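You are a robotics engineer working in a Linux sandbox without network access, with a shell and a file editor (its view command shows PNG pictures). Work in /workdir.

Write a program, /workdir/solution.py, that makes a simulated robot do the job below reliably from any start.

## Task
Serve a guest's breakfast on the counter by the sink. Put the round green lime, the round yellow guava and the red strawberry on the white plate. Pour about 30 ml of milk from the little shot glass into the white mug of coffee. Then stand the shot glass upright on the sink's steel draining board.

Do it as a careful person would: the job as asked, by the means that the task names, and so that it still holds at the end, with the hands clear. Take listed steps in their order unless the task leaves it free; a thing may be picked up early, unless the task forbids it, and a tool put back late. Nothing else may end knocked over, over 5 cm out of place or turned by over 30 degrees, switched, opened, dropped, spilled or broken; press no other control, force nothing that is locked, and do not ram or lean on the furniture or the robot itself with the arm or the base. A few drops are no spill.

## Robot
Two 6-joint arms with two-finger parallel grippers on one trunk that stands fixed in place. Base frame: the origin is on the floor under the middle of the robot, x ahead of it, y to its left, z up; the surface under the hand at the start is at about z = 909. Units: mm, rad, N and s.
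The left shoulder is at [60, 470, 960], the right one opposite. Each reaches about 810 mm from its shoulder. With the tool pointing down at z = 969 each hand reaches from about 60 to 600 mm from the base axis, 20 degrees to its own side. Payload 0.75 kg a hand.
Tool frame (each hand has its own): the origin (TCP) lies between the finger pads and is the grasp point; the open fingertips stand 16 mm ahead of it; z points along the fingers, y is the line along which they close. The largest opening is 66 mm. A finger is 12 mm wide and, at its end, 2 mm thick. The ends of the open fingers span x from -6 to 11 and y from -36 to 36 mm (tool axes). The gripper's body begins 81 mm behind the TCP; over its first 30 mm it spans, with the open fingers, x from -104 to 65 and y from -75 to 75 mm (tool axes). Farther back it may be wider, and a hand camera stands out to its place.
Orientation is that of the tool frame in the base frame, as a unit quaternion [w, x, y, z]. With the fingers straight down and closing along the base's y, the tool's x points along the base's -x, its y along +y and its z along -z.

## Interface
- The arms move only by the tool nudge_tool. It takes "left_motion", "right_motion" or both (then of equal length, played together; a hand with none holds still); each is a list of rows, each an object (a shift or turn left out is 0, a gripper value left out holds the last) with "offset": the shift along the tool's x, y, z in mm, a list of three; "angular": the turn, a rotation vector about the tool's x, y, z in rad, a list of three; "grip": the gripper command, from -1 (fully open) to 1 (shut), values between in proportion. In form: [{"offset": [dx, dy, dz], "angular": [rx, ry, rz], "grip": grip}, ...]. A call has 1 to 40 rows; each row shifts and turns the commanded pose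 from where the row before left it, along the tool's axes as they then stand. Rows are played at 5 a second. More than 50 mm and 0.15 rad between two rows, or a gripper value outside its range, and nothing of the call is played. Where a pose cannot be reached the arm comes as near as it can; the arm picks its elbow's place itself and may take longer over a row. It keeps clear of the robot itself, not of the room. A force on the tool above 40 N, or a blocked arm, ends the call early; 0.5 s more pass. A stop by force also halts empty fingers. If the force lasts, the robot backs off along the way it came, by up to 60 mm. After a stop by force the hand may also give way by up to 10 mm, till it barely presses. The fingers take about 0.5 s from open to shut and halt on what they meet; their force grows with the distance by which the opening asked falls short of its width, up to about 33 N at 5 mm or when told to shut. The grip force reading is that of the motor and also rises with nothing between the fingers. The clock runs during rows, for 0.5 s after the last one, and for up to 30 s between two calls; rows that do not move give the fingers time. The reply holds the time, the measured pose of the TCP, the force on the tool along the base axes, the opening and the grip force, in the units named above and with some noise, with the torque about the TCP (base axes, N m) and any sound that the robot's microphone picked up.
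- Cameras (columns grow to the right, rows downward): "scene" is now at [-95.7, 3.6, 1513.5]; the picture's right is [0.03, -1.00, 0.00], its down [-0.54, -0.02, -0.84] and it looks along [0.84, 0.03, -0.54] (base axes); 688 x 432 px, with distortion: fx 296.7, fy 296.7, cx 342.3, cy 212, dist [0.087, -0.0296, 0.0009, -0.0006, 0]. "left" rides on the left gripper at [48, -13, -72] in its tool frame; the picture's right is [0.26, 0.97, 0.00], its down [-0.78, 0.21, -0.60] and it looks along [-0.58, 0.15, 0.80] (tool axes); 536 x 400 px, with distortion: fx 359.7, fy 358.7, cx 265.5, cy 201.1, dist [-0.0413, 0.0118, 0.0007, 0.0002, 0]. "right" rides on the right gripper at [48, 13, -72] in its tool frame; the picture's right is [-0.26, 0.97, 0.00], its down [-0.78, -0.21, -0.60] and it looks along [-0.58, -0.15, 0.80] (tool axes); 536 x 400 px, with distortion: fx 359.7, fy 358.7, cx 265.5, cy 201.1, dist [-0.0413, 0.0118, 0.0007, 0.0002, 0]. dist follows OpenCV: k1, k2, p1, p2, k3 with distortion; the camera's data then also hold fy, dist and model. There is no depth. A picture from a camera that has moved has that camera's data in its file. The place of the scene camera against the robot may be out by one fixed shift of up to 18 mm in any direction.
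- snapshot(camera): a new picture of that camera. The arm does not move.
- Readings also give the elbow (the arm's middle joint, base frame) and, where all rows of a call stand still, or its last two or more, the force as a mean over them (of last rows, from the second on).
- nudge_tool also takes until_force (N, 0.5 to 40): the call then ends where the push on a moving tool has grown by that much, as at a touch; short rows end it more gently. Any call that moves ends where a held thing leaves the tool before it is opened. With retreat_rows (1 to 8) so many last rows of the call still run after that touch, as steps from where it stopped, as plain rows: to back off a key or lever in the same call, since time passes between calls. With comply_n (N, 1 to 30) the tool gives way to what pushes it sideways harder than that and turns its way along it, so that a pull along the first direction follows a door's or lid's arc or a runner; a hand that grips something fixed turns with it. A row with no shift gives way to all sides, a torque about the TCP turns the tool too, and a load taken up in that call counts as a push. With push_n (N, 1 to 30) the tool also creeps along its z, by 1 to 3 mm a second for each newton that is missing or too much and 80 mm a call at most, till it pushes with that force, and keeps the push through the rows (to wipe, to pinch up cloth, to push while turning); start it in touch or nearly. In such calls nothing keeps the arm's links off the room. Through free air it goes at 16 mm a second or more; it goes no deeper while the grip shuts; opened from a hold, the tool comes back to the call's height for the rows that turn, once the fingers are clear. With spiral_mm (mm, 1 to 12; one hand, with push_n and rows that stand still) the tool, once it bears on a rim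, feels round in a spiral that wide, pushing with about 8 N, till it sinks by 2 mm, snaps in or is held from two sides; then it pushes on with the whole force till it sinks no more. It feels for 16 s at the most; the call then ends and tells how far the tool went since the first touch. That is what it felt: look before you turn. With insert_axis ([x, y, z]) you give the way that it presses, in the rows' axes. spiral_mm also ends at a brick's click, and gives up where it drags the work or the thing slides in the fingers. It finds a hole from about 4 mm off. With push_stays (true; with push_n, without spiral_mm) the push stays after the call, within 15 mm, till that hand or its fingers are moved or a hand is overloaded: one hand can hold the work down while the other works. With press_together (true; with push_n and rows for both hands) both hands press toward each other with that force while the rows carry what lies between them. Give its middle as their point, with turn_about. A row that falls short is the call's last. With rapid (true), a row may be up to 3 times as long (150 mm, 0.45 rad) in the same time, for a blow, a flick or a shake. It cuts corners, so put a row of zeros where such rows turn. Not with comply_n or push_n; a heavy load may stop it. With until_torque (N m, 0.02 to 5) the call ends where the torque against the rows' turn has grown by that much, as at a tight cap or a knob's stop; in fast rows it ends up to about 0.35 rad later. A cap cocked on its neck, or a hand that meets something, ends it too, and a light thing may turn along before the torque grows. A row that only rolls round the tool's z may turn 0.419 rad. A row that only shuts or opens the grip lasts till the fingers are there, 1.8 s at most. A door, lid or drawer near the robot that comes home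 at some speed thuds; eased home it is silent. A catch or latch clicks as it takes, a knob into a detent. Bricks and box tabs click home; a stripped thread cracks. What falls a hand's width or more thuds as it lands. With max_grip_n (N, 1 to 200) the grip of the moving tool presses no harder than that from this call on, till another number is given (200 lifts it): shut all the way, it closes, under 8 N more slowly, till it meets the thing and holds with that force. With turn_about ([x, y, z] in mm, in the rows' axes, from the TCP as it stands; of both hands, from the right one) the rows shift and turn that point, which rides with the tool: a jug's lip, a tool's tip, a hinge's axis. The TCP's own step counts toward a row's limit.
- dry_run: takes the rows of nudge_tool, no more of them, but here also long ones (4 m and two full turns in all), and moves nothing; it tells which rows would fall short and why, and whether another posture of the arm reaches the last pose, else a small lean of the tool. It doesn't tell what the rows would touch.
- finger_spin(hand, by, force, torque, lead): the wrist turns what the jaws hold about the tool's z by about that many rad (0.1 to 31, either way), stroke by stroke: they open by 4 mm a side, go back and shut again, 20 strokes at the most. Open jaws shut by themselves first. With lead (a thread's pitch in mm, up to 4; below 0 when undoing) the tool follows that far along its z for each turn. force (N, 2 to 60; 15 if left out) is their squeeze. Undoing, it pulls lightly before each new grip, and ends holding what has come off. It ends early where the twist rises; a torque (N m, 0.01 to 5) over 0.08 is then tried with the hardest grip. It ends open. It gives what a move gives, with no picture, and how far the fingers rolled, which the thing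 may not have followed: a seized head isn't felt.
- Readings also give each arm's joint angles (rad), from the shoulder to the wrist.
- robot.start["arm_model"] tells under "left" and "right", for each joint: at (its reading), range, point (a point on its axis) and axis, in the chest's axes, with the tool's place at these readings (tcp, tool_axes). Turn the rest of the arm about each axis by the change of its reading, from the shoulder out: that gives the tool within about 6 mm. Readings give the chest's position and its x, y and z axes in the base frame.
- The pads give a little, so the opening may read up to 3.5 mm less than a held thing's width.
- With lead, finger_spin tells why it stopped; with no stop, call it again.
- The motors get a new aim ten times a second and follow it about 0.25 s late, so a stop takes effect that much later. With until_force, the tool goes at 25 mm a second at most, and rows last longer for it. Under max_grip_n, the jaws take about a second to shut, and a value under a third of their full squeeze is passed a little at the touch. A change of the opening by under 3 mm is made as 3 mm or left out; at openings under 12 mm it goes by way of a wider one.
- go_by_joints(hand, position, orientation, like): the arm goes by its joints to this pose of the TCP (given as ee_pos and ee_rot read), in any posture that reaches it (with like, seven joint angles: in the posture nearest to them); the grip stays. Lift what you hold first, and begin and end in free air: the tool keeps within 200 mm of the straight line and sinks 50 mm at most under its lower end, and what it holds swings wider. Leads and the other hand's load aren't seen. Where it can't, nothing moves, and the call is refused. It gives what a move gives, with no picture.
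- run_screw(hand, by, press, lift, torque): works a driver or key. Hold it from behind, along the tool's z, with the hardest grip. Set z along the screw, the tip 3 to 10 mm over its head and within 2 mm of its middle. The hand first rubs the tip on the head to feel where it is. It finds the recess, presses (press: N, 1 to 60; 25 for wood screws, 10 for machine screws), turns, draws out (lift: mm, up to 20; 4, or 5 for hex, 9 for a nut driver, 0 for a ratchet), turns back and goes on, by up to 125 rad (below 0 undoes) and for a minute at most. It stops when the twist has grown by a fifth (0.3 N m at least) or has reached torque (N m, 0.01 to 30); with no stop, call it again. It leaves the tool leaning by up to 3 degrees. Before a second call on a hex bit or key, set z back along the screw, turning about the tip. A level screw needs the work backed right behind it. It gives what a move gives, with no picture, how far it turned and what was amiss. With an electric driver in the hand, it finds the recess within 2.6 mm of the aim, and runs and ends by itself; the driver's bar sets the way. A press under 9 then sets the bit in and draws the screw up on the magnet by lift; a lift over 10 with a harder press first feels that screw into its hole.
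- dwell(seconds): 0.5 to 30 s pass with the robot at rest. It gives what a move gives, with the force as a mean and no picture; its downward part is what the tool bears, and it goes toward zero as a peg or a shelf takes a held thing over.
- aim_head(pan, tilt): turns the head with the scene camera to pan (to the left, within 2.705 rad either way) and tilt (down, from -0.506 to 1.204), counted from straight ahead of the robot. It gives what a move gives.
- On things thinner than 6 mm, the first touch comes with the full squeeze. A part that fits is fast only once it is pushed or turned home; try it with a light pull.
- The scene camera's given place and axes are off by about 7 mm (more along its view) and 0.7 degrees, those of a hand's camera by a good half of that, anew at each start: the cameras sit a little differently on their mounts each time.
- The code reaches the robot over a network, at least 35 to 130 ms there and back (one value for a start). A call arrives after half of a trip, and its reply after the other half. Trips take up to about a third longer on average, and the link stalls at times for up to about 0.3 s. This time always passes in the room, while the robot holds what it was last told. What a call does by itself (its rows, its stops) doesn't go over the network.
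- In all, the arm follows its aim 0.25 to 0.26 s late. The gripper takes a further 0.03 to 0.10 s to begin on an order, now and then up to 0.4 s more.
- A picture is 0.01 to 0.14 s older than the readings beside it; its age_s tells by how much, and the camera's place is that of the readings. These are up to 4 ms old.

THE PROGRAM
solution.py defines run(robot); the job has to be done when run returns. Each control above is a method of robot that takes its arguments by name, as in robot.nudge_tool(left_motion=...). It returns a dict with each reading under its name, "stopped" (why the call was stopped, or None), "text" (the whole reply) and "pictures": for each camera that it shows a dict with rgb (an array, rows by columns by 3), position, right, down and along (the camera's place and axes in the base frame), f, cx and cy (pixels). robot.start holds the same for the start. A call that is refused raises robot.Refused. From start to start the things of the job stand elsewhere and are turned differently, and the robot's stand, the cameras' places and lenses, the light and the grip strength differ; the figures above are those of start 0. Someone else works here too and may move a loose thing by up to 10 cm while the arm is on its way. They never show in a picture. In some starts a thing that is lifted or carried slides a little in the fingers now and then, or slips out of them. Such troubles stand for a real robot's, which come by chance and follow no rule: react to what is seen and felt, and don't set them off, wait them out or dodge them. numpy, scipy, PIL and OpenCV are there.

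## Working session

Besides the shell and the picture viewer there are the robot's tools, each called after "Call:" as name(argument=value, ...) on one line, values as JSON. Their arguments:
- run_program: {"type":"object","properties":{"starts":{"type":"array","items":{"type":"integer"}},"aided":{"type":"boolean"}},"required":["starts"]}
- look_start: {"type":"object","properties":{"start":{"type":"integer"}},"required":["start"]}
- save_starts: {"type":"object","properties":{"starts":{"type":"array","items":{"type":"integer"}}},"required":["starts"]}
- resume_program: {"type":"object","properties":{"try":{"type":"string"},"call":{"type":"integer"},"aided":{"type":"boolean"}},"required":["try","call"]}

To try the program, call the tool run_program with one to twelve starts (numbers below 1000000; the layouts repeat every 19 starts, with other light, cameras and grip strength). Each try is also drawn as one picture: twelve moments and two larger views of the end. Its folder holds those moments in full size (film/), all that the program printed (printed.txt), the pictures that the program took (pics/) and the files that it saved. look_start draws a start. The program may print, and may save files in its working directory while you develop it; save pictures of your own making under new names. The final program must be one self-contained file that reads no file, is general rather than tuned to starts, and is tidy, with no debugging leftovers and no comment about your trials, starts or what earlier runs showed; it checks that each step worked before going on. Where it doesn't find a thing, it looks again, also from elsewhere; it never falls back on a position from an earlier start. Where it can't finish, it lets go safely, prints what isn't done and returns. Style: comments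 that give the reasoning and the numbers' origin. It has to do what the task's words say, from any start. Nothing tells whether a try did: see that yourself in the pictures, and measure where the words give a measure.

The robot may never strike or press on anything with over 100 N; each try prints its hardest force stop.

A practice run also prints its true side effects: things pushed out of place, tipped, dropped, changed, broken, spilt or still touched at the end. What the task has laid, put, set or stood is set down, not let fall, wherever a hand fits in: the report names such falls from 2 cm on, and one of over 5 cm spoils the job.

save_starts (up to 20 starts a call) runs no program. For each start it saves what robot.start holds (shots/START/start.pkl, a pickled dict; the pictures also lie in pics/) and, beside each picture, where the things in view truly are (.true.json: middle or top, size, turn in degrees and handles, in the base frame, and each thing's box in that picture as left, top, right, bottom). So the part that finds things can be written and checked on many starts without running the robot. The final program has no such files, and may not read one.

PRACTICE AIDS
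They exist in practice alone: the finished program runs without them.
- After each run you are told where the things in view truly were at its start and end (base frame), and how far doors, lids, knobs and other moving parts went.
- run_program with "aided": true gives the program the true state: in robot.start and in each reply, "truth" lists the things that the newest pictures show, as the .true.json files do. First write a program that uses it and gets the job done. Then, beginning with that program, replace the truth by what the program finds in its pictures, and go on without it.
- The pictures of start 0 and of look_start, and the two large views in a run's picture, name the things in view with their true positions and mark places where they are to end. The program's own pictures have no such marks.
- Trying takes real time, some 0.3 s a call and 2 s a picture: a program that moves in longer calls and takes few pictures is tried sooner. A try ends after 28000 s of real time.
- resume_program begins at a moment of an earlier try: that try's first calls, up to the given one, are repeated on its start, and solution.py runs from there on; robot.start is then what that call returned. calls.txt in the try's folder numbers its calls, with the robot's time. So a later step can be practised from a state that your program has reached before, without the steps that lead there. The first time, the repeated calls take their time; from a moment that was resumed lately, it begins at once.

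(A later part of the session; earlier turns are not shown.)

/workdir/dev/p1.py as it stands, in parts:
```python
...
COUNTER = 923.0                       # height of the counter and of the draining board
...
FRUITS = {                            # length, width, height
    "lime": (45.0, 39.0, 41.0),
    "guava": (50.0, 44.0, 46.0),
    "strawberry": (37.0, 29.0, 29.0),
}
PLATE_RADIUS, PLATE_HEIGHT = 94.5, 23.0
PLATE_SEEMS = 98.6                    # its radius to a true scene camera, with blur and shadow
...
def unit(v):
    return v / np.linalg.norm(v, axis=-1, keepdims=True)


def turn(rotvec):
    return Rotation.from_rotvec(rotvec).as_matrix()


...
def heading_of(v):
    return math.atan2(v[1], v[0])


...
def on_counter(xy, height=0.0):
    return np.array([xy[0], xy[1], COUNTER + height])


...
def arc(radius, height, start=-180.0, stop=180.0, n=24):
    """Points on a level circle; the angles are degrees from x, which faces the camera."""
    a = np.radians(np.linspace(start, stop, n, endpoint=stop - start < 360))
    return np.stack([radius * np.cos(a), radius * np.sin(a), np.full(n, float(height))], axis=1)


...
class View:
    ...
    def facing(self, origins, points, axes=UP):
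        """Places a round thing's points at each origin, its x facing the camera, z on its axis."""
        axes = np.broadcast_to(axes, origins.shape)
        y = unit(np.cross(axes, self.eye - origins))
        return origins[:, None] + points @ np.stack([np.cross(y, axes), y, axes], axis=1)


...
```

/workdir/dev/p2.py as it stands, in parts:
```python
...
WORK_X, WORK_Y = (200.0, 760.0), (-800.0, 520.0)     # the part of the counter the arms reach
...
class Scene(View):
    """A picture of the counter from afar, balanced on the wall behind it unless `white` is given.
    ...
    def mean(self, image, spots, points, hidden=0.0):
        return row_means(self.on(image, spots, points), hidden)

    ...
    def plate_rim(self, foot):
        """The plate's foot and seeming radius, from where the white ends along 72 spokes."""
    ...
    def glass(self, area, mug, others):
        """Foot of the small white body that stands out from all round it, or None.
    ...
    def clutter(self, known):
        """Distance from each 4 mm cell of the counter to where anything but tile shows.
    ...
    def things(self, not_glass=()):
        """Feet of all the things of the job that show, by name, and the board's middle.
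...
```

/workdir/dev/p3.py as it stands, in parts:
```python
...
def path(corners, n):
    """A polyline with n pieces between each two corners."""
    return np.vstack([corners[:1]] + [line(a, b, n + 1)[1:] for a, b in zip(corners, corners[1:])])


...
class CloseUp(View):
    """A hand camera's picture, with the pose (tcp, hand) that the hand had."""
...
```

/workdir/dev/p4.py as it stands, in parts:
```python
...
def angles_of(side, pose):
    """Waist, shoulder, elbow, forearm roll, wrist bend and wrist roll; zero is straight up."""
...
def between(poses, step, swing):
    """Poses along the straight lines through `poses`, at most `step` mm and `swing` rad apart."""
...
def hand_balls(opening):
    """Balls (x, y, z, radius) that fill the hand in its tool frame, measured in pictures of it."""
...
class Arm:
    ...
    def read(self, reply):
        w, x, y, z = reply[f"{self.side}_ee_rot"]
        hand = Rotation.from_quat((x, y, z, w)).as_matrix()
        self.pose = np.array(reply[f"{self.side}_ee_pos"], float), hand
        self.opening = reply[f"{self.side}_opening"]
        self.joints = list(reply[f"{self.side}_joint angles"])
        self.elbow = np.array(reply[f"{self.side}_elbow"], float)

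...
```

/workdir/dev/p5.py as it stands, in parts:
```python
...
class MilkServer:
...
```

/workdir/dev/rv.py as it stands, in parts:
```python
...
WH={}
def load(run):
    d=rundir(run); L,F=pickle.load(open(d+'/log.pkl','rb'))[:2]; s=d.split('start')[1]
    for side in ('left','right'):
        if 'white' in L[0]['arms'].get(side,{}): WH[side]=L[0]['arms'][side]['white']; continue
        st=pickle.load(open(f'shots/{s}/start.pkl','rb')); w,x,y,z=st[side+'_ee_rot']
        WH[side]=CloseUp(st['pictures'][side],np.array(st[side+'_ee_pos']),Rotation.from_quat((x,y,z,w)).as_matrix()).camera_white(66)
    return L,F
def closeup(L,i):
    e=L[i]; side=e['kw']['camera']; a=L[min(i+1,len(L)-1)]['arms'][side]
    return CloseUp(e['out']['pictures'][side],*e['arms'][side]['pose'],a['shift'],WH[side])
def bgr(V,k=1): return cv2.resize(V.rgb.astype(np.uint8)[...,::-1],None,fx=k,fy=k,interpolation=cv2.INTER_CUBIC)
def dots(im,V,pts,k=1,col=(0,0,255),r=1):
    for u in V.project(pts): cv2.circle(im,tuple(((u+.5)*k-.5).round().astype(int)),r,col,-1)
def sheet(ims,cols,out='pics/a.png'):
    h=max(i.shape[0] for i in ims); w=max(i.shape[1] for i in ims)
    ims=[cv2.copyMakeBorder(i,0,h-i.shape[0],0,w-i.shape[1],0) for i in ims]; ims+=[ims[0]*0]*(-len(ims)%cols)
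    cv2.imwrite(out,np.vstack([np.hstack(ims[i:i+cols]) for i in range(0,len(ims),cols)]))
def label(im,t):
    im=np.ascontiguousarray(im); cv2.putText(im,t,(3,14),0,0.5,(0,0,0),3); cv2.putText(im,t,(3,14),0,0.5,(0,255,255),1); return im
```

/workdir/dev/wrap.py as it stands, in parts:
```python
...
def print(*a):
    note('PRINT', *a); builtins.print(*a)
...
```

View /workdir/runs/038_start55/film.png

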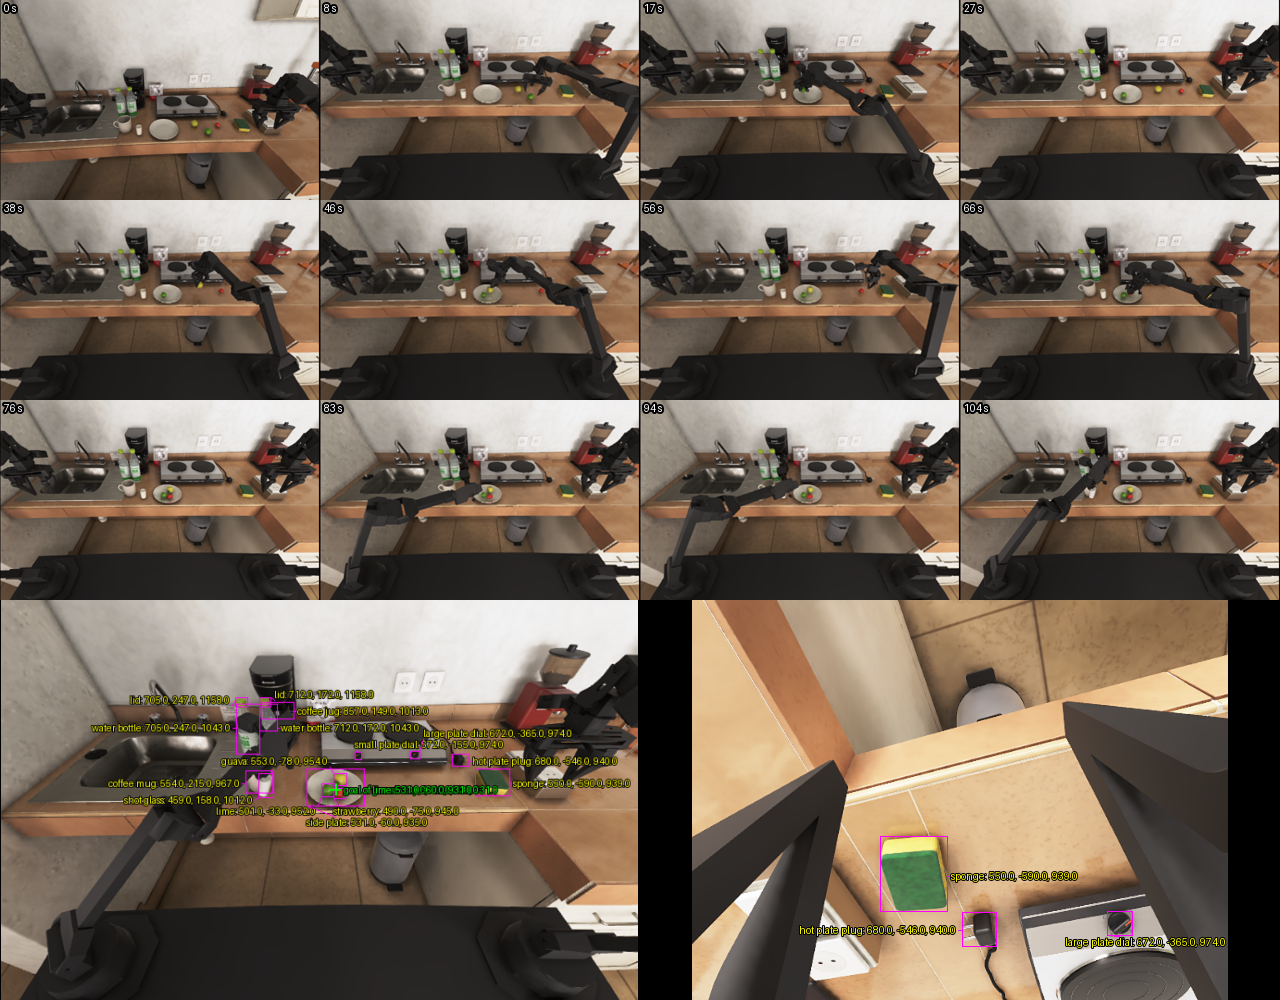

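```bash
cd /workdir && cat > /tmp/v.py <<'EOF'
exec(open('dev/rv.py').read())
L,F=load(sys.argv[1]); side=sys.argv[2]
for i in range(int(sys.argv[3])-1,min(int(sys.argv[4]),len(L))):
    e=L[i]; o=e['out']; a=e['arms'][side]
    if e['name']=='snapshot': continue
    n=len(e['kw'].get(side+'_motion',[]))
    print(i+1,e['name'][:5],n,'pos',np.round(o[side+'_ee_pos']),'goal',a['goal'][0].round(),'J',np.round(o[side+'_joint angles'],2),'ask',angles_of(side,a['asked']).round(2)[[2]],'F',np.round(o[side+'_ft_force']),'T',np.round(o[side+'_ft_torque'],1), o['stopped'] and 'STOP' or '')
    if e['text']: print(e['text'][:600])
EOF
cp /tmp/v.py dev/vj.py; python3 dev/vj.py 38.55 left 62 90
```

```text
62 aim_h 0 pos [ 301.  470. 1156.] goal [ 300.  470. 1158.] J [-0.   -0.33  0.    1.59  0.    1.9  -0.  ] ask [1.39] F [-1. -0.  0.] T [0. 0. 0.] 
64 nudge 10 pos [ 398.   66. 1034.] goal [ 400.   65. 1038.] J [ 1.14  0.52  0.    1.1  -0.77  1.49  1.54] ask [0.89] F [-8. 19. -6.] T [-0.2  0.1 -0.2] 
66 nudge 6 pos [ 458.   72. 1004.] goal [ 460.   76. 1008.] J [ 1.04  0.63  0.    1.03 -0.82  1.41  1.5 ] ask [0.83] F [-13.  20.  -3.] T [0.1 0.2 0.3] 
67 nudge 1 pos [ 462.   74. 1005.] goal [ 460.   76. 1008.] J [ 1.04  0.63  0.    1.03 -0.83  1.4   1.49] ask [0.84] F [ 1. -4.  3.] T [0.1 0.2 0.3] 
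69 nudge 5 pos [499.  93. 977.] goal [500.  93. 981.] J [ 0.96  0.68  0.    1.04 -0.83  1.32  1.47] ask [0.83] F [-15.  20.  -3.] T [0.2 0.1 0.3] 
70 nudge 1 pos [501.  92. 978.] goal [500.  93. 981.] J [ 0.96  0.68  0.    1.03 -0.83  1.31  1.46] ask [0.82] F [-13.  17.  -4.] T [ 0.  -0.1 -0. ] 
71 nudge 1 pos [502.  93. 980.] goal [500.  93. 981.] J [ 0.96  0.68  0.    1.03 -0.84  1.32  1.47] ask [0.83] F [-3.  5. -1.] T [-0.2  0.  -0.3] 
72 nudge 1 pos [500.  93. 980.] goal [500.  93. 981.] J [ 0.96  0.68  0.    1.03 -0.84  1.33  1.47] ask [0.84] F [-5.  9. -3.] T [-0.2 -0.2 -0.2] 
74 nudge 1 pos [500.  93. 979.] goal [500.  93. 981.] J [ 0.96  0.68  0.    1.04 -0.84  1.32  1.46] ask [0.84] F [ 0.  0. -0.] T [-0.  -0.1 -0.2] 
75 nudge 1 pos [500.  93. 979.] goal [500.  93. 981.] J [ 0.96  0.68  0.    1.04 -0.84  1.32  1.46] ask [0.84] F [ 3. -3.  1.] T [ 0.1 -0.1 -0. ] 
76 nudge 4 pos [499.  94. 999.] goal [ 500.   93. 1006.] J [ 0.96  0.66  0.    0.99 -0.82  1.37  1.41] ask [0.76] F [ -2.   1. -10.] T [-0.1 -0.1 -0.1] 
78 nudge 2 pos [ 514.   97. 1010.] goal [ 514.   96. 1017.] J [ 0.88  0.84  0.    0.53 -0.59  1.64  1.18] ask [0.26] F [-19.  23.  -9.] T [-0.  -0.2 -0. ] 
79 nudge 2 pos [ 509.   97. 1018.] goal [ 504.   96. 1035.] J [ 0.88  0.81  0.    0.56 -0.58  1.64  1.15] ask [0.37] F [-21.  26. -10.] T [-0.  -0.2 -0.1] STOP
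t: 96.5
left_ee_pos: [509.1, 97.1, 1017.9]
left_ee_rot: [0.276, -0.164, 0.943, 0.093]
left_ft_force: [-20.6, 25.5, -9.8]
left_ft_torque: [-0.03, -0.21, -0.12]
left_opening: 34.8
left_grip_force: 24.4
left_joint angles: [0.881, 0.81, 0.0, 0.559, -0.579, 1.635, 1.147]
left_elbow: [224.0, 271.1, 1124.0]
right_ee_pos: [298.9, -470.5, 1161.7]
right_ee_rot: [0.004, 0.003, 1.0, 0.0]
right_ft_force: [-1.5, 0.5, -3.3]
right_ft_torque: [0.04, -0.28, 0.01]
right_opening: 65.8
right_grip_force: 0.0
right_joint angles: [-0.002, -0.346, 0.0, 1.581, 0.0, 1.899, 0.002]
right_elbow: [13.8, -469.9, 1262.0]
left
80 nudge 1 pos [ 506.  102. 1030.] goal [ 508.   98. 1028.] J [ 0.88  0.92  0.    0.3  -0.62  1.81  1.2 ] ask [0.02] F [-11.  15.  -5.] T [-0.3 -0.1 -0.2] 
81 nudge 1 pos [ 499.  112. 1023.] goal [ 507.  102. 1040.] J [ 0.88  0.93  0.    0.31 -0.63  1.86  1.27] ask [0.02] F [ 10. -12.   1.] T [0.2 0.1 0.2] 
82 nudge 1 pos [ 489.  120. 1029.] goal [ 499.  113. 1033.] J [ 0.88  0.93  0.    0.29 -0.64  1.94  1.36] ask [0.02] F [-3.  3. -7.] T [-0.2 -0.1 -0.2] 
83 nudge 1 pos [ 478.  132. 1047.] goal [ 489.  120. 1039.] J [ 0.88  0.93  0.    0.22 -0.65  2.04  1.42] ask [0.02] F [-2.  4. -1.] T [-0.2 -0.1 -0.2] 
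84 nudge 1 pos [ 478.  133. 1048.] goal [ 479.  131. 1057.] J [ 0.88  0.93  0.    0.22 -0.65  2.04  1.42] ask [0.02] F [-1.  2. -0.] T [-0.2 -0.1 -0.2] 
85 nudge 1 pos [ 470.  142. 1049.] goal [ 479.  131. 1058.] J [ 0.88  0.93  0.    0.22 -0.66  2.1   1.46] ask [0.02] F [-0.  0. -2.] T [-0.2 -0.1 -0.2] 
86 nudge 1 pos [ 458.  155. 1060.] goal [ 469.  143. 1059.] J [ 0.87  0.92  0.    0.21 -0.66  2.18  1.54] ask [0.01] F [ 2. -4. -8.] T [-0.2 -0.1 -0.2] 
```

```bash
cd /workdir && sed -n '85,235p' runs/037_start55/calls.txt | awk '{printf "%s:%s:%s ",$1,$2,substr($4,1,2)}'; cat > /tmp/v.py <<'EOF'
exec(open('dev/rv.py').read())
ims=[]
for f in sorted(glob.glob('runs/037_start55/pics/*_left.png'))[1:]:
    im=cv2.imread(f)[::-1,::-1]; ims.append(label(cv2.resize(im,None,fx=.6,fy=.6,interpolation=cv2.INTER_AREA),f[-12:-9]))
for n in (124,171):
    im=cv2.imread(f'runs/037_start55/pics/{n}_scene.png')[60:260,150:418]; ims.append(label(cv2.resize(im,(322,240)),str(n)))
sheet(ims,5); print(len(ims))
EOF
python3 /tmp/v.py; cat runs/037_start55/pics/130_left.json
```

```text
85:98.8:ai 86:98.9:sn 87:102.1:nu 88:102.2:sn 89:104.3:nu 90:104.4:sn 91:106.4:nu 92:107.2:nu 93:108.0:nu 94:108.8:nu 95:109.6:nu 96:110.4:nu 97:110.5:sn 98:111.7:nu 99:112.5:nu 100:112.6:sn 101:115.9:nu 102:117.2:nu 103:118.6:nu 104:118.7:sn 105:125.7:nu 106:125.8:sn 107:126.4:sn 108:130.7:nu 109:132.1:dw 110:136.3:nu 111:137.9:dw 112:138.0:sn 113:140.0:nu 114:142.2:nu 115:144.0:nu 116:144.1:sn 117:145.4:nu 118:146.2:nu 119:147.1:nu 120:147.8:nu 121:148.7:nu 122:149.5:go 123:150.3:nu 124:151.1:nu 125:151.2:sn 126:152.6:nu 127:153.4:nu 128:154.2:nu 129:155.2:nu 130:156.0:nu 131:157.5:nu 132:158.3:nu 133:159.1:nu 134:160.1:nu 135:160.9:nu 136:161.8:nu 137:162.7:nu 138:163.5:nu 139:164.5:nu 140:165.3:nu 141:166.1:nu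 142:166.9:nu 143:167.7:nu 144:169.0:nu 145:170.4:nu 146:172.5:nu 147:175.2:nu 148:176.3:ai 149:176.4:sn 150:179.6:nu 151:179.7:sn 152:181.8:nu 153:182.6:nu 154:183.4:nu 155:183.6:sn 156:185.7:nu 157:186.5:nu 158:187.3:nu 159:187.4:sn 160:191.2:nu 161:192.0:nu 162:193.4:nu 163:193.5:sn 164:201.3:nu 165:202.1:nu 166:202.2:sn 167:203.4:nu 168:205.5:nu 169:207.6:nu 170:207.7:sn 171:209.5:nu 172:210.3:nu 173:211.1:nu 174:211.9:nu 175:212.7:nu 176:213.5:nu 177:214.4:nu 178:215.2:nu 179:216.1:nu 180:217.4:nu 181:218.4:nu 182:220.6:nu 183:223.3:nu 184:224.4:ai 185:224.5:sn 186:226.3:ai 187:226.4:sn 188:228.3:ai 189:228.4:sn 190:230.2:ai 191:230.9:nu 192:232.6:nu 193:233.6:nu 194:234.7:ai 195:234.8:sn 196:236.5:ai 197:236.7:sn 198:238.6:ai 199:238.7:sn 200:240.4:ai 201:241.2:nu 202:242.8:nu 203:243.8:nu 204:244.9:ai 205:245.1:sn 206:246.8:ai 207:246.9:sn 208:248.9:ai 209:249.0:sn 210:250.8:ai 211:251.6:nu 212:253.2:nu 213:254.2:nu 214:255.3:ai 215:255.4:sn 216:257.2:ai 217:257.3:sn 218:259.1:ai 219:259.2:sn 220:261.0:ai 221:261.8:nu 222:263.4:nu 223:264.4:nu 224:265.5:ai 225:265.6:sn 226:267.4:ai 227:267.5:sn 228:269.3:ai 229:269.4:sn 230:271.0:ai 231:271.8:nu 232:273.5:nu 233:274.5:nu 234:275.6:ai 235:275.7:sn 17
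{"position": [457.6, 226.2, 1119.1], "right": [0.3158, 0.9442, -0.0939], "down": [0.1366, 0.0528, 0.9893], "along": [0.939, -0.3252, -0.1122], "f": 359.7, "cx": 265.5, "cy": 201.1, "fy": 358.7, "dist": [-0.0413, 0.0118, 0.0007, 0.0002, 0], "model": "radial", "age_s": 0.085}
```

View /workdir/pics/a.png

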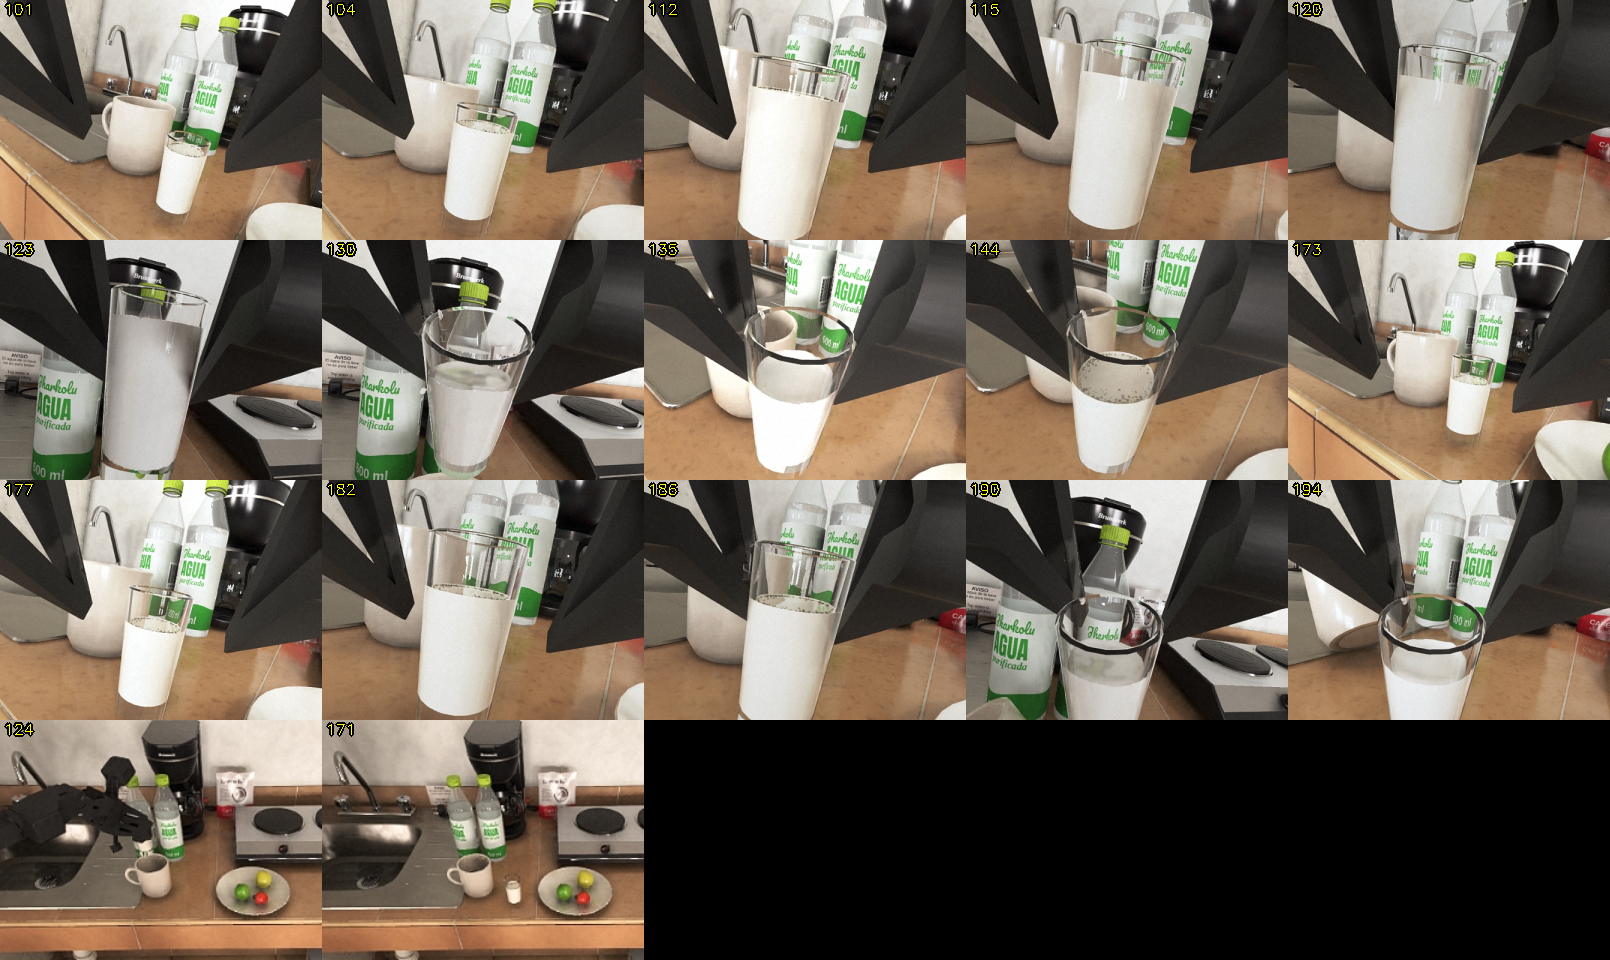

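```bash
cd /workdir && cat > /tmp/v.py <<'EOF'
exec(open('dev/rv.py').read())
def pic(n):
    d=json.load(open(f'runs/037_start55/pics/{n}_left.json')); d['rgb']=cv2.imread(f'runs/037_start55/pics/{n}_left.png')[...,::-1]; return d
A=np.array([[0.26,0.97,0],[-0.78,0.21,-0.60],[-0.58,0.15,0.80]]).T
u,_,vt=np.linalg.svd(A); A=u@vt
L,F=load('38.55'); sh=L[-1]['arms']['left']['shift']
ims=[]
for n,fill in ((123,60),(130,30),(135,30),(144,30),(186,50),(190,30),(194,30)):
    p=pic(n); C=np.stack([p['right'],p['down'],p['along']],1); u,_,vt=np.linalg.svd(C@A.T); hand=u@vt; tcp=np.array(p['position'])-hand@(48,-13,-72)
    V=CloseUp(p,tcp,hand,sh,WH['left']); ax=hand@unit(np.array([-1,0,-1.])); ft=tcp+hand@MilkServer.ON_PADS-47*ax
    best=max((V.glass(ft-d*ax,ax,(5,1.5,10,.2,.03),fill) for d in (0,15,30,40)),key=lambda r:r[2])
    sl=V.glass(ft-12*ax,ax,MilkServer.SLID,fill)
    m=(best[0]+47*best[1]-tcp)@hand-MilkServer.ON_PADS; at=best[1]@hand
    print(n,'tcp',tcp.round(),'pitch %.0f'%math.degrees(math.asin(-hand[2,2])),'o%+.0f y%+.0f h%+.0f sw%+.0f'%(m@np.cross((0,1,0),at),m[1],m@at,math.degrees(math.asin(-at[2]))-45),'fit %.2f (SLID %.2f)'%(best[2],sl[2]),'foot',(best[0]-(0,0,COUNTER)).round())
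    im=bgr(V); dots(im,V,V.facing(best[0][None],np.vstack([arc(20,80,n=16),arc(16.5,12,n=12)]),best[1])[0],r=2); ims.append(label(im[::-1,::-1],str(n)))
sheet(ims[1:],3)
rows=[]
for d in sorted(glob.glob('runs/03[0-8]_start*')):
    if not os.path.exists(d+'/log.pkl'): continue
    LL=pickle.load(open(d+'/log.pkl','rb'))[0]
    for e in LL:
        for side in ('left','right'):
            if side+'_motion' in e['kw'] and side in e['arms']:
                rows.append((angles_of(side,e['arms'][side]['asked'])[2],np.linalg.norm(e['out'][side+'_ft_force']),side=='left',int(d.split('start')[1])))
R=np.array(rows)
for lo,hi in ((0,.4),(.4,.55),(.55,.7),(.7,.85),(.85,1),(1,1.2),(1.2,1.5),(1.5,3)):
    q=R[(R[:,0]>=lo)&(R[:,0]<hi)]
    if len(q): print(lo,hi,len(q),'left',int(q[:,2].sum()),np.percentile(q[:,1],[50,90,100]).round(),'worst start',int(q[q[:,1].argmax(),3]))
EOF
sed -i '1a import os' /tmp/v.py; python3 /tmp/v.py
```

```text
123 tcp [ 538.  199. 1108.] pitch 43 o+1 y-1 h-1 sw+0 fit 0.72 (SLID 0.72) foot [543. 198. 132.]
130 tcp [ 539.  198. 1106.] pitch 43 o-2 y-1 h-10 sw+27 fit 0.67 (SLID 0.71) foot [566. 190. 127.]
135 tcp [ 498.   98. 1046.] pitch 67 o-1 y-1 h-10 sw+26 fit 0.74 (SLID 0.74) foot [500. 100.  60.]
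144 tcp [ 500.   95. 1026.] pitch 67 o-1 y-1 h-10 sw+26 fit 0.74 (SLID 0.73) foot [501.  97.  40.]
186 tcp [498.  90. 997.] pitch 43 o-2 y-2 h-7 sw+1 fit 0.72 (SLID 0.72) foot [498.  94.  15.]
190 tcp [ 539.  195. 1114.] pitch 43 o-7 y-2 h-30 sw+20 fit 0.50 (SLID 0.37) foot [560. 183. 111.]
194 tcp [ 501.   91. 1013.] pitch 43 o-10 y-2 h-28 sw+20 fit 0.70 (SLID 0.49) foot [518. 100.  11.]
0 0.4 28 left 21 [16. 31. 35.] worst start 44
0.4 0.55 58 left 16 [30. 36. 37.] worst start 55
0.55 0.7 118 left 45 [28. 35. 37.] worst start 46
0.7 0.85 172 left 97 [13. 27. 31.] worst start 4
0.85 1 130 left 55 [14. 24. 30.] worst start 4
1 1.2 167 left 58 [11. 22. 25.] worst start 52
1.2 1.5 443 left 227 [ 9. 17. 22.] worst start 46
1.5 3 443 left 292 [ 8. 14. 19.] worst start 44
```

View /workdir/pics/a.png

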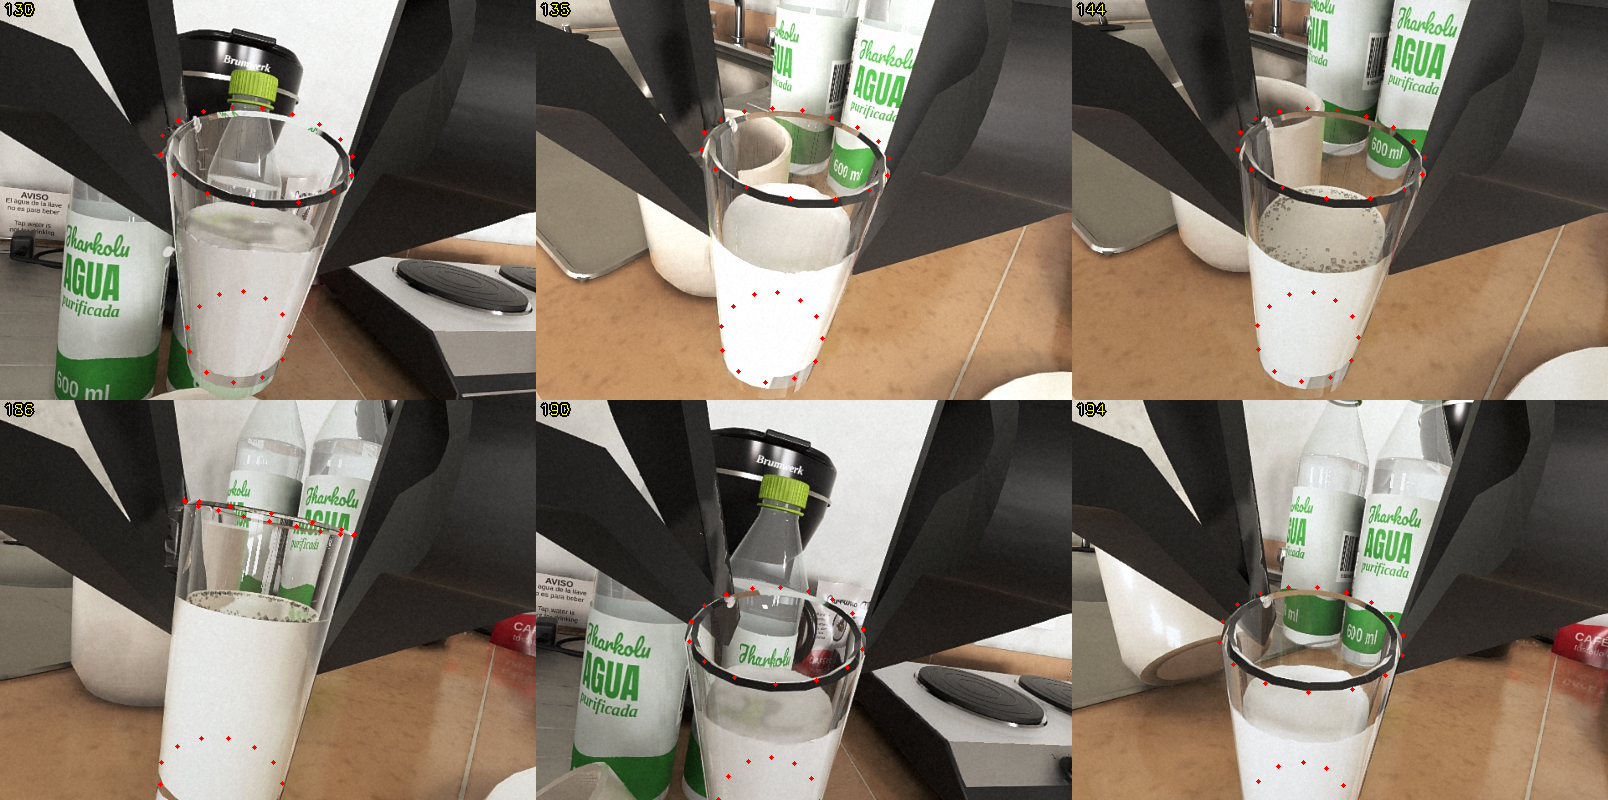

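```bash
cd /workdir && cat > /tmp/v.py <<'EOF'
exec(open('dev/rv.py').read())
L,F=load('38.59')
print([t for t in json.load(open('shots/2/pics/000_scene.true.json'))['things'] if 'dial' in t['name'] or 'hot plate' in t['name']])
dial=np.array([522,-415,974.]); prev=None
for i,e in enumerate(L[:64]):
    a=e['arms'].get('right')
    if not a or 'right_motion' not in e['kw']: continue
    P=[a['asked']]
    for r in e['kw']['right_motion'][::-1]:
        if 'offset' in r:
            t,h=P[-1]; h0=h@turn(r['angular']).T; P.append((t-h0@r['offset'],h0))
    P=between(P[::-1],5,.05) or P; B=hand_balls(a['opening'])
    D=np.array([np.linalg.norm(t+B[:,:3]@h.T-dial,axis=1)-B[:,3] for t,h in P]); k=np.unravel_index(D.argmin(),D.shape)
    if D.min()<70: print(i+1,'dist to dial middle %.0f'%D.min(),'ball',B[k[1]],'tcp',P[k[0]][0].round(),'heading %.0f'%math.degrees(heading_of(-P[k[0]][1][:,0])),'pitch %.0f'%math.degrees(math.asin(-P[k[0]][1][2,2])),np.round(e['out']['right_ft_force']))
d=[t for e in L for t in e['out'].get('truth') or [] if t['name']=='large plate dial']
for i,e in enumerate(L):
    for t in e['out'].get('truth') or []:
        if t['name'] in('large plate dial','hot plate plug') and e['name']=='snapshot' and e['kw']['camera']=='scene': print(i+1,{k:v for k,v in t.items() if k in('centre','yaw','at','value','turned','position')}, end=' ')
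print(d[0])
EOF
python3 /tmp/v.py
```

```text
[{'name': 'small plate dial', 'centre': [522.0, -205.0, 974.0], 'handles': [[520.0, -205.0, 977.0]], 'moves': 'turns', 'axis': [0.53, 0.0, -0.85], 'pivot': [526.0, -205.0, 968.0], 'now': 0.0, 'shut_open': [0.0, 240.0], 'box': [381, 218, 392, 228]}, {'name': 'large plate dial', 'centre': [522.0, -415.0, 974.0], 'handles': [[520.0, -415.0, 977.0]], 'moves': 'turns', 'axis': [0.53, 0.0, -0.85], 'pivot': [525.0, -415.0, 968.0], 'now': 0.0, 'shut_open': [0.0, 240.0], 'box': [455, 213, 466, 222]}]
26 dist to dial middle 56 ball [  3. -34.  10.   7.] tcp [ 442. -400.  999.] heading 42 pitch 90 [-2.  0.  4.]
28 dist to dial middle 17 ball [-17. -44. -38.  13.] tcp [ 457. -380.  948.] heading 42 pitch 90 [ 3. -1.  7.]
30 dist to dial middle 17 ball [-17. -44. -38.  13.] tcp [ 457. -380.  948.] heading 42 pitch 90 [ 1. -1.  6.]
31 dist to dial middle 29 ball [-17.  -32.5 -38.   13. ] tcp [ 457. -380.  953.] heading 42 pitch 89 [ -1.  -1. -10.]
32 dist to dial middle 52 ball [  3.  -22.5  10.    7. ] tcp [ 457. -376. 1004.] heading 43 pitch 88 [-15. -13.  -8.]
5 {'centre': [522.0, -415.0, 974.0]} 5 {'centre': [530.0, -597.0, 940.0], 'yaw': 104.0} 15 {'centre': [522.0, -415.0, 974.0]} 23 {'centre': [522.0, -415.0, 974.0]} 23 {'centre': [530.0, -597.0, 940.0], 'yaw': 104.0} 33 {'centre': [522.0, -415.0, 974.0]} 41 {'centre': [522.0, -415.0, 974.0]} 41 {'centre': [530.0, -597.0, 940.0], 'yaw': 104.0} 64 {'centre': [522.0, -415.0, 974.0]} 64 {'centre': [530.0, -597.0, 940.0], 'yaw': 104.0} 66 {'centre': [522.0, -415.0, 974.0]} 66 {'centre': [530.0, -597.0, 940.0], 'yaw': 104.0} 80 {'centre': [522.0, -415.0, 974.0]} 80 {'centre': [530.0, -597.0, 940.0], 'yaw': 104.0} 83 {'centre': [522.0, -415.0, 974.0]} 102 {'centre': [522.0, -415.0, 974.0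]} 102 {'centre': [530.0, -597.0, 940.0], 'yaw': 104.0} {'name': 'large plate dial', 'centre': [522.0, -415.0, 974.0], 'handles': [[520.0, -415.0, 977.0]], 'moves': 'turns', 'axis': [0.53, 0.0, -0.85], 'pivot': [525.0, -415.0, 968.0], 'now': 0.0, 'shut_open': [0.0, 240.0]}
```

```bash
cd /workdir && cat > /tmp/v.py <<'EOF'
exec(open('dev/rv.py').read())
L,F=load('38.59')
print([(i+1,t['now']) for i,e in enumerate(L) for t in e['out'].get('truth') or [] if t['name']=='large plate dial'][:14])
ims=[bgr(closeup(L,i-1)) for i in (25,27,29)]
S=Scene(L[22]['out']['pictures']['scene']); ims.append(cv2.resize(bgr(S)[70:220,330:530],(536,400),interpolation=cv2.INTER_CUBIC))
sheet(ims,2)
for d in sorted(glob.glob('runs/0[23][0-9]_start*')):
    try: LL=pickle.load(open(d+'/log.pkl','rb'))[0]
    except Exception: continue
    m=[(i+1,t['name'][:5],t['now']) for i,e in enumerate(LL) for t in e['out'].get('truth') or [] if 'dial' in t['name'] and t['now']]
    if m: print(d,m[0],m[-1])
EOF
python3 /tmp/v.py
```

```text
[(1, 0.0), (2, 0.0), (3, 0.0), (4, 0.0), (5, 0.0), (6, 0.0), (7, 0.0), (8, 0.0), (9, 0.0), (10, 0.0), (11, 0.0), (12, 0.0), (13, 0.0), (14, 0.0)]
runs/038_start59 (30, 'large', 0.1) (102, 'large', 0.1)
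```

View /workdir/pics/a.png

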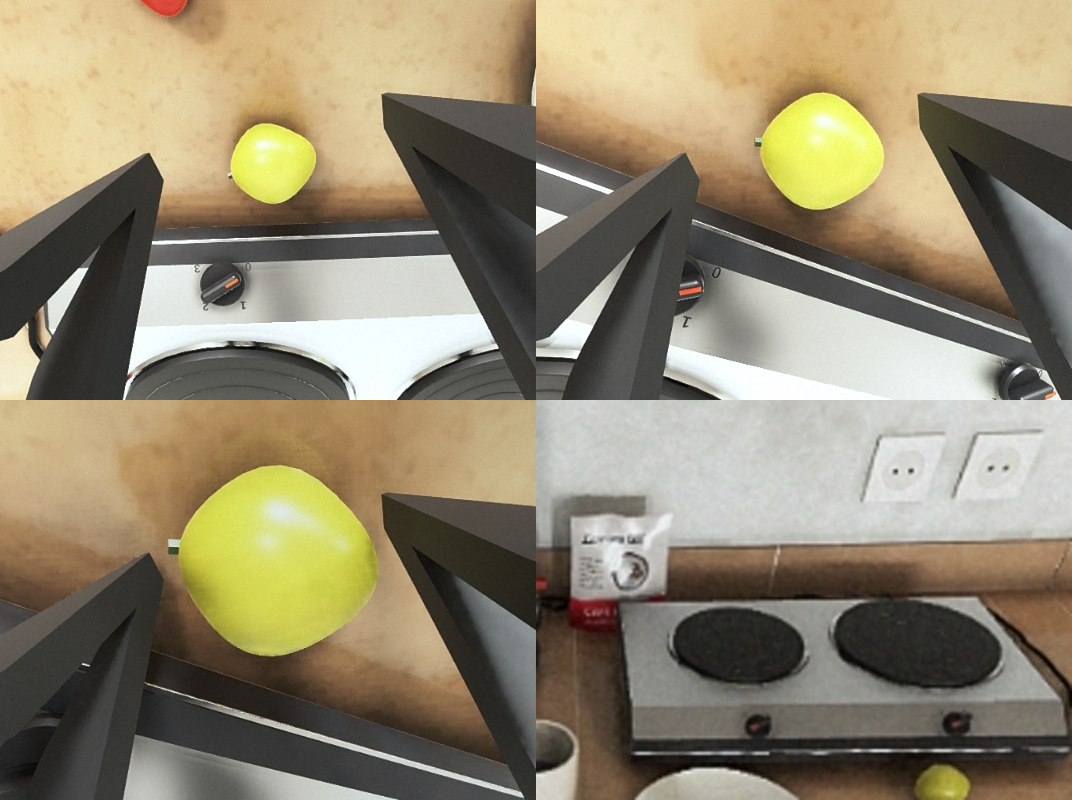

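```bash
cd /workdir && cat > dev/vclut.py <<'EOF'
exec(open('dev/rv.py').read())
ims=[]
for run,i in [a.split(':') for a in sys.argv[1:]]:
    L,F=load(run); e=L[int(i)-1]; T=e['truth']; S=Scene(e['out']['pictures']['scene']); th=S.things()
    sc=np.clip((S.eye[2]-COUNTER-PLATE_HEIGHT)*(1-PLATE_SEEMS/S.plate_rim(th['plate'])[1]),-35,35)*np.array([.8,0,-1])
    th=Scene(e['out']['pictures']['scene'],sc).things(); sh=np.mean([on_counter(T[k])-th[k] for k in FRUITS],0)
    S=Scene(e['out']['pictures']['scene'],sc+sh); th=S.things()
    known=[(f,FRUITS[n][0]/2+2,FRUITS[n][2]) for n,f in th.items() if n in FRUITS]+[(th['plate'],PLATE_RADIUS+3,PLATE_HEIGHT)]
    C=S.clutter(known); im=cv2.cvtColor(np.clip(C*4+(C>0)*90,0,255).astype(np.uint8),cv2.COLOR_GRAY2BGR); im=cv2.resize(im,None,fx=4,fy=4,interpolation=cv2.INTER_NEAREST)
    px=lambda p:(int(p[1]-WORK_Y[0]),int(p[0]-WORK_X[0]))
    for f,r,h in known: cv2.circle(im,px(f),int(r),(0,200,0),1)
    b=T['board']
    for y in (-700,-490): cv2.circle(im,px(b+(62,y,0)),14,(0,0,255),1)
    ims.append(label(im[:,:900][::-1,::-1][100:],run))
sheet(ims,2)
EOF
python3 dev/vclut.py 38.59:23 38.55:22 34.52:5 33.49:5 2>&1 | tail -3
```

```text
    L,F=load(run); e=L[int(i)-1]; T=e['truth']; S=Scene(e['out']['pictures']['scene']); th=S.things()
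                                                        ~~~~~~~~~~~~~~~~~~~~^^^^^^^^^
KeyError: 'scene'
```

View /workdir/pics/a.png

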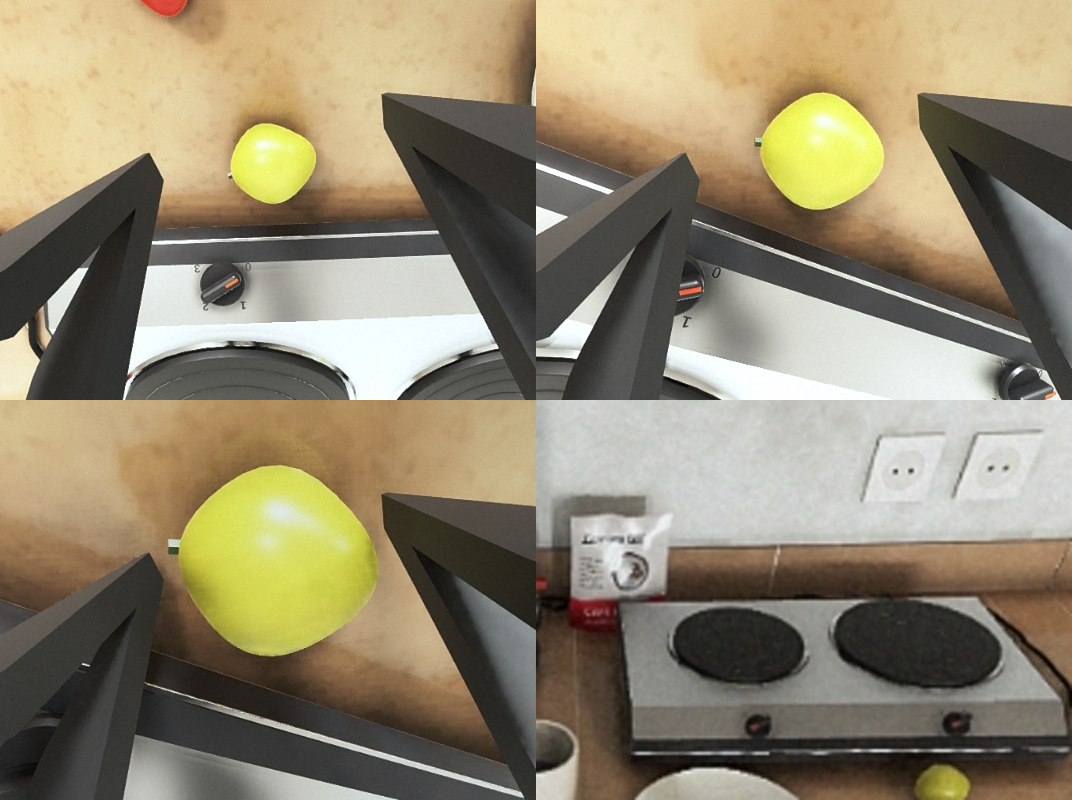

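```bash
cd /workdir && sed -i "s/for run,i in \[a.split(':') for a in sys.argv\[1:\]\]:/for run in sys.argv[1:]:/; s/e=L\[int(i)-1\];/e=[e for e in L if e['kw'].get('camera')=='scene'][0];/" dev/vclut.py && python3 dev/vclut.py 38.59 38.55 34.52 33.49 33.46 34.50 2>&1 | tail -3
```

```text
(no output)
```

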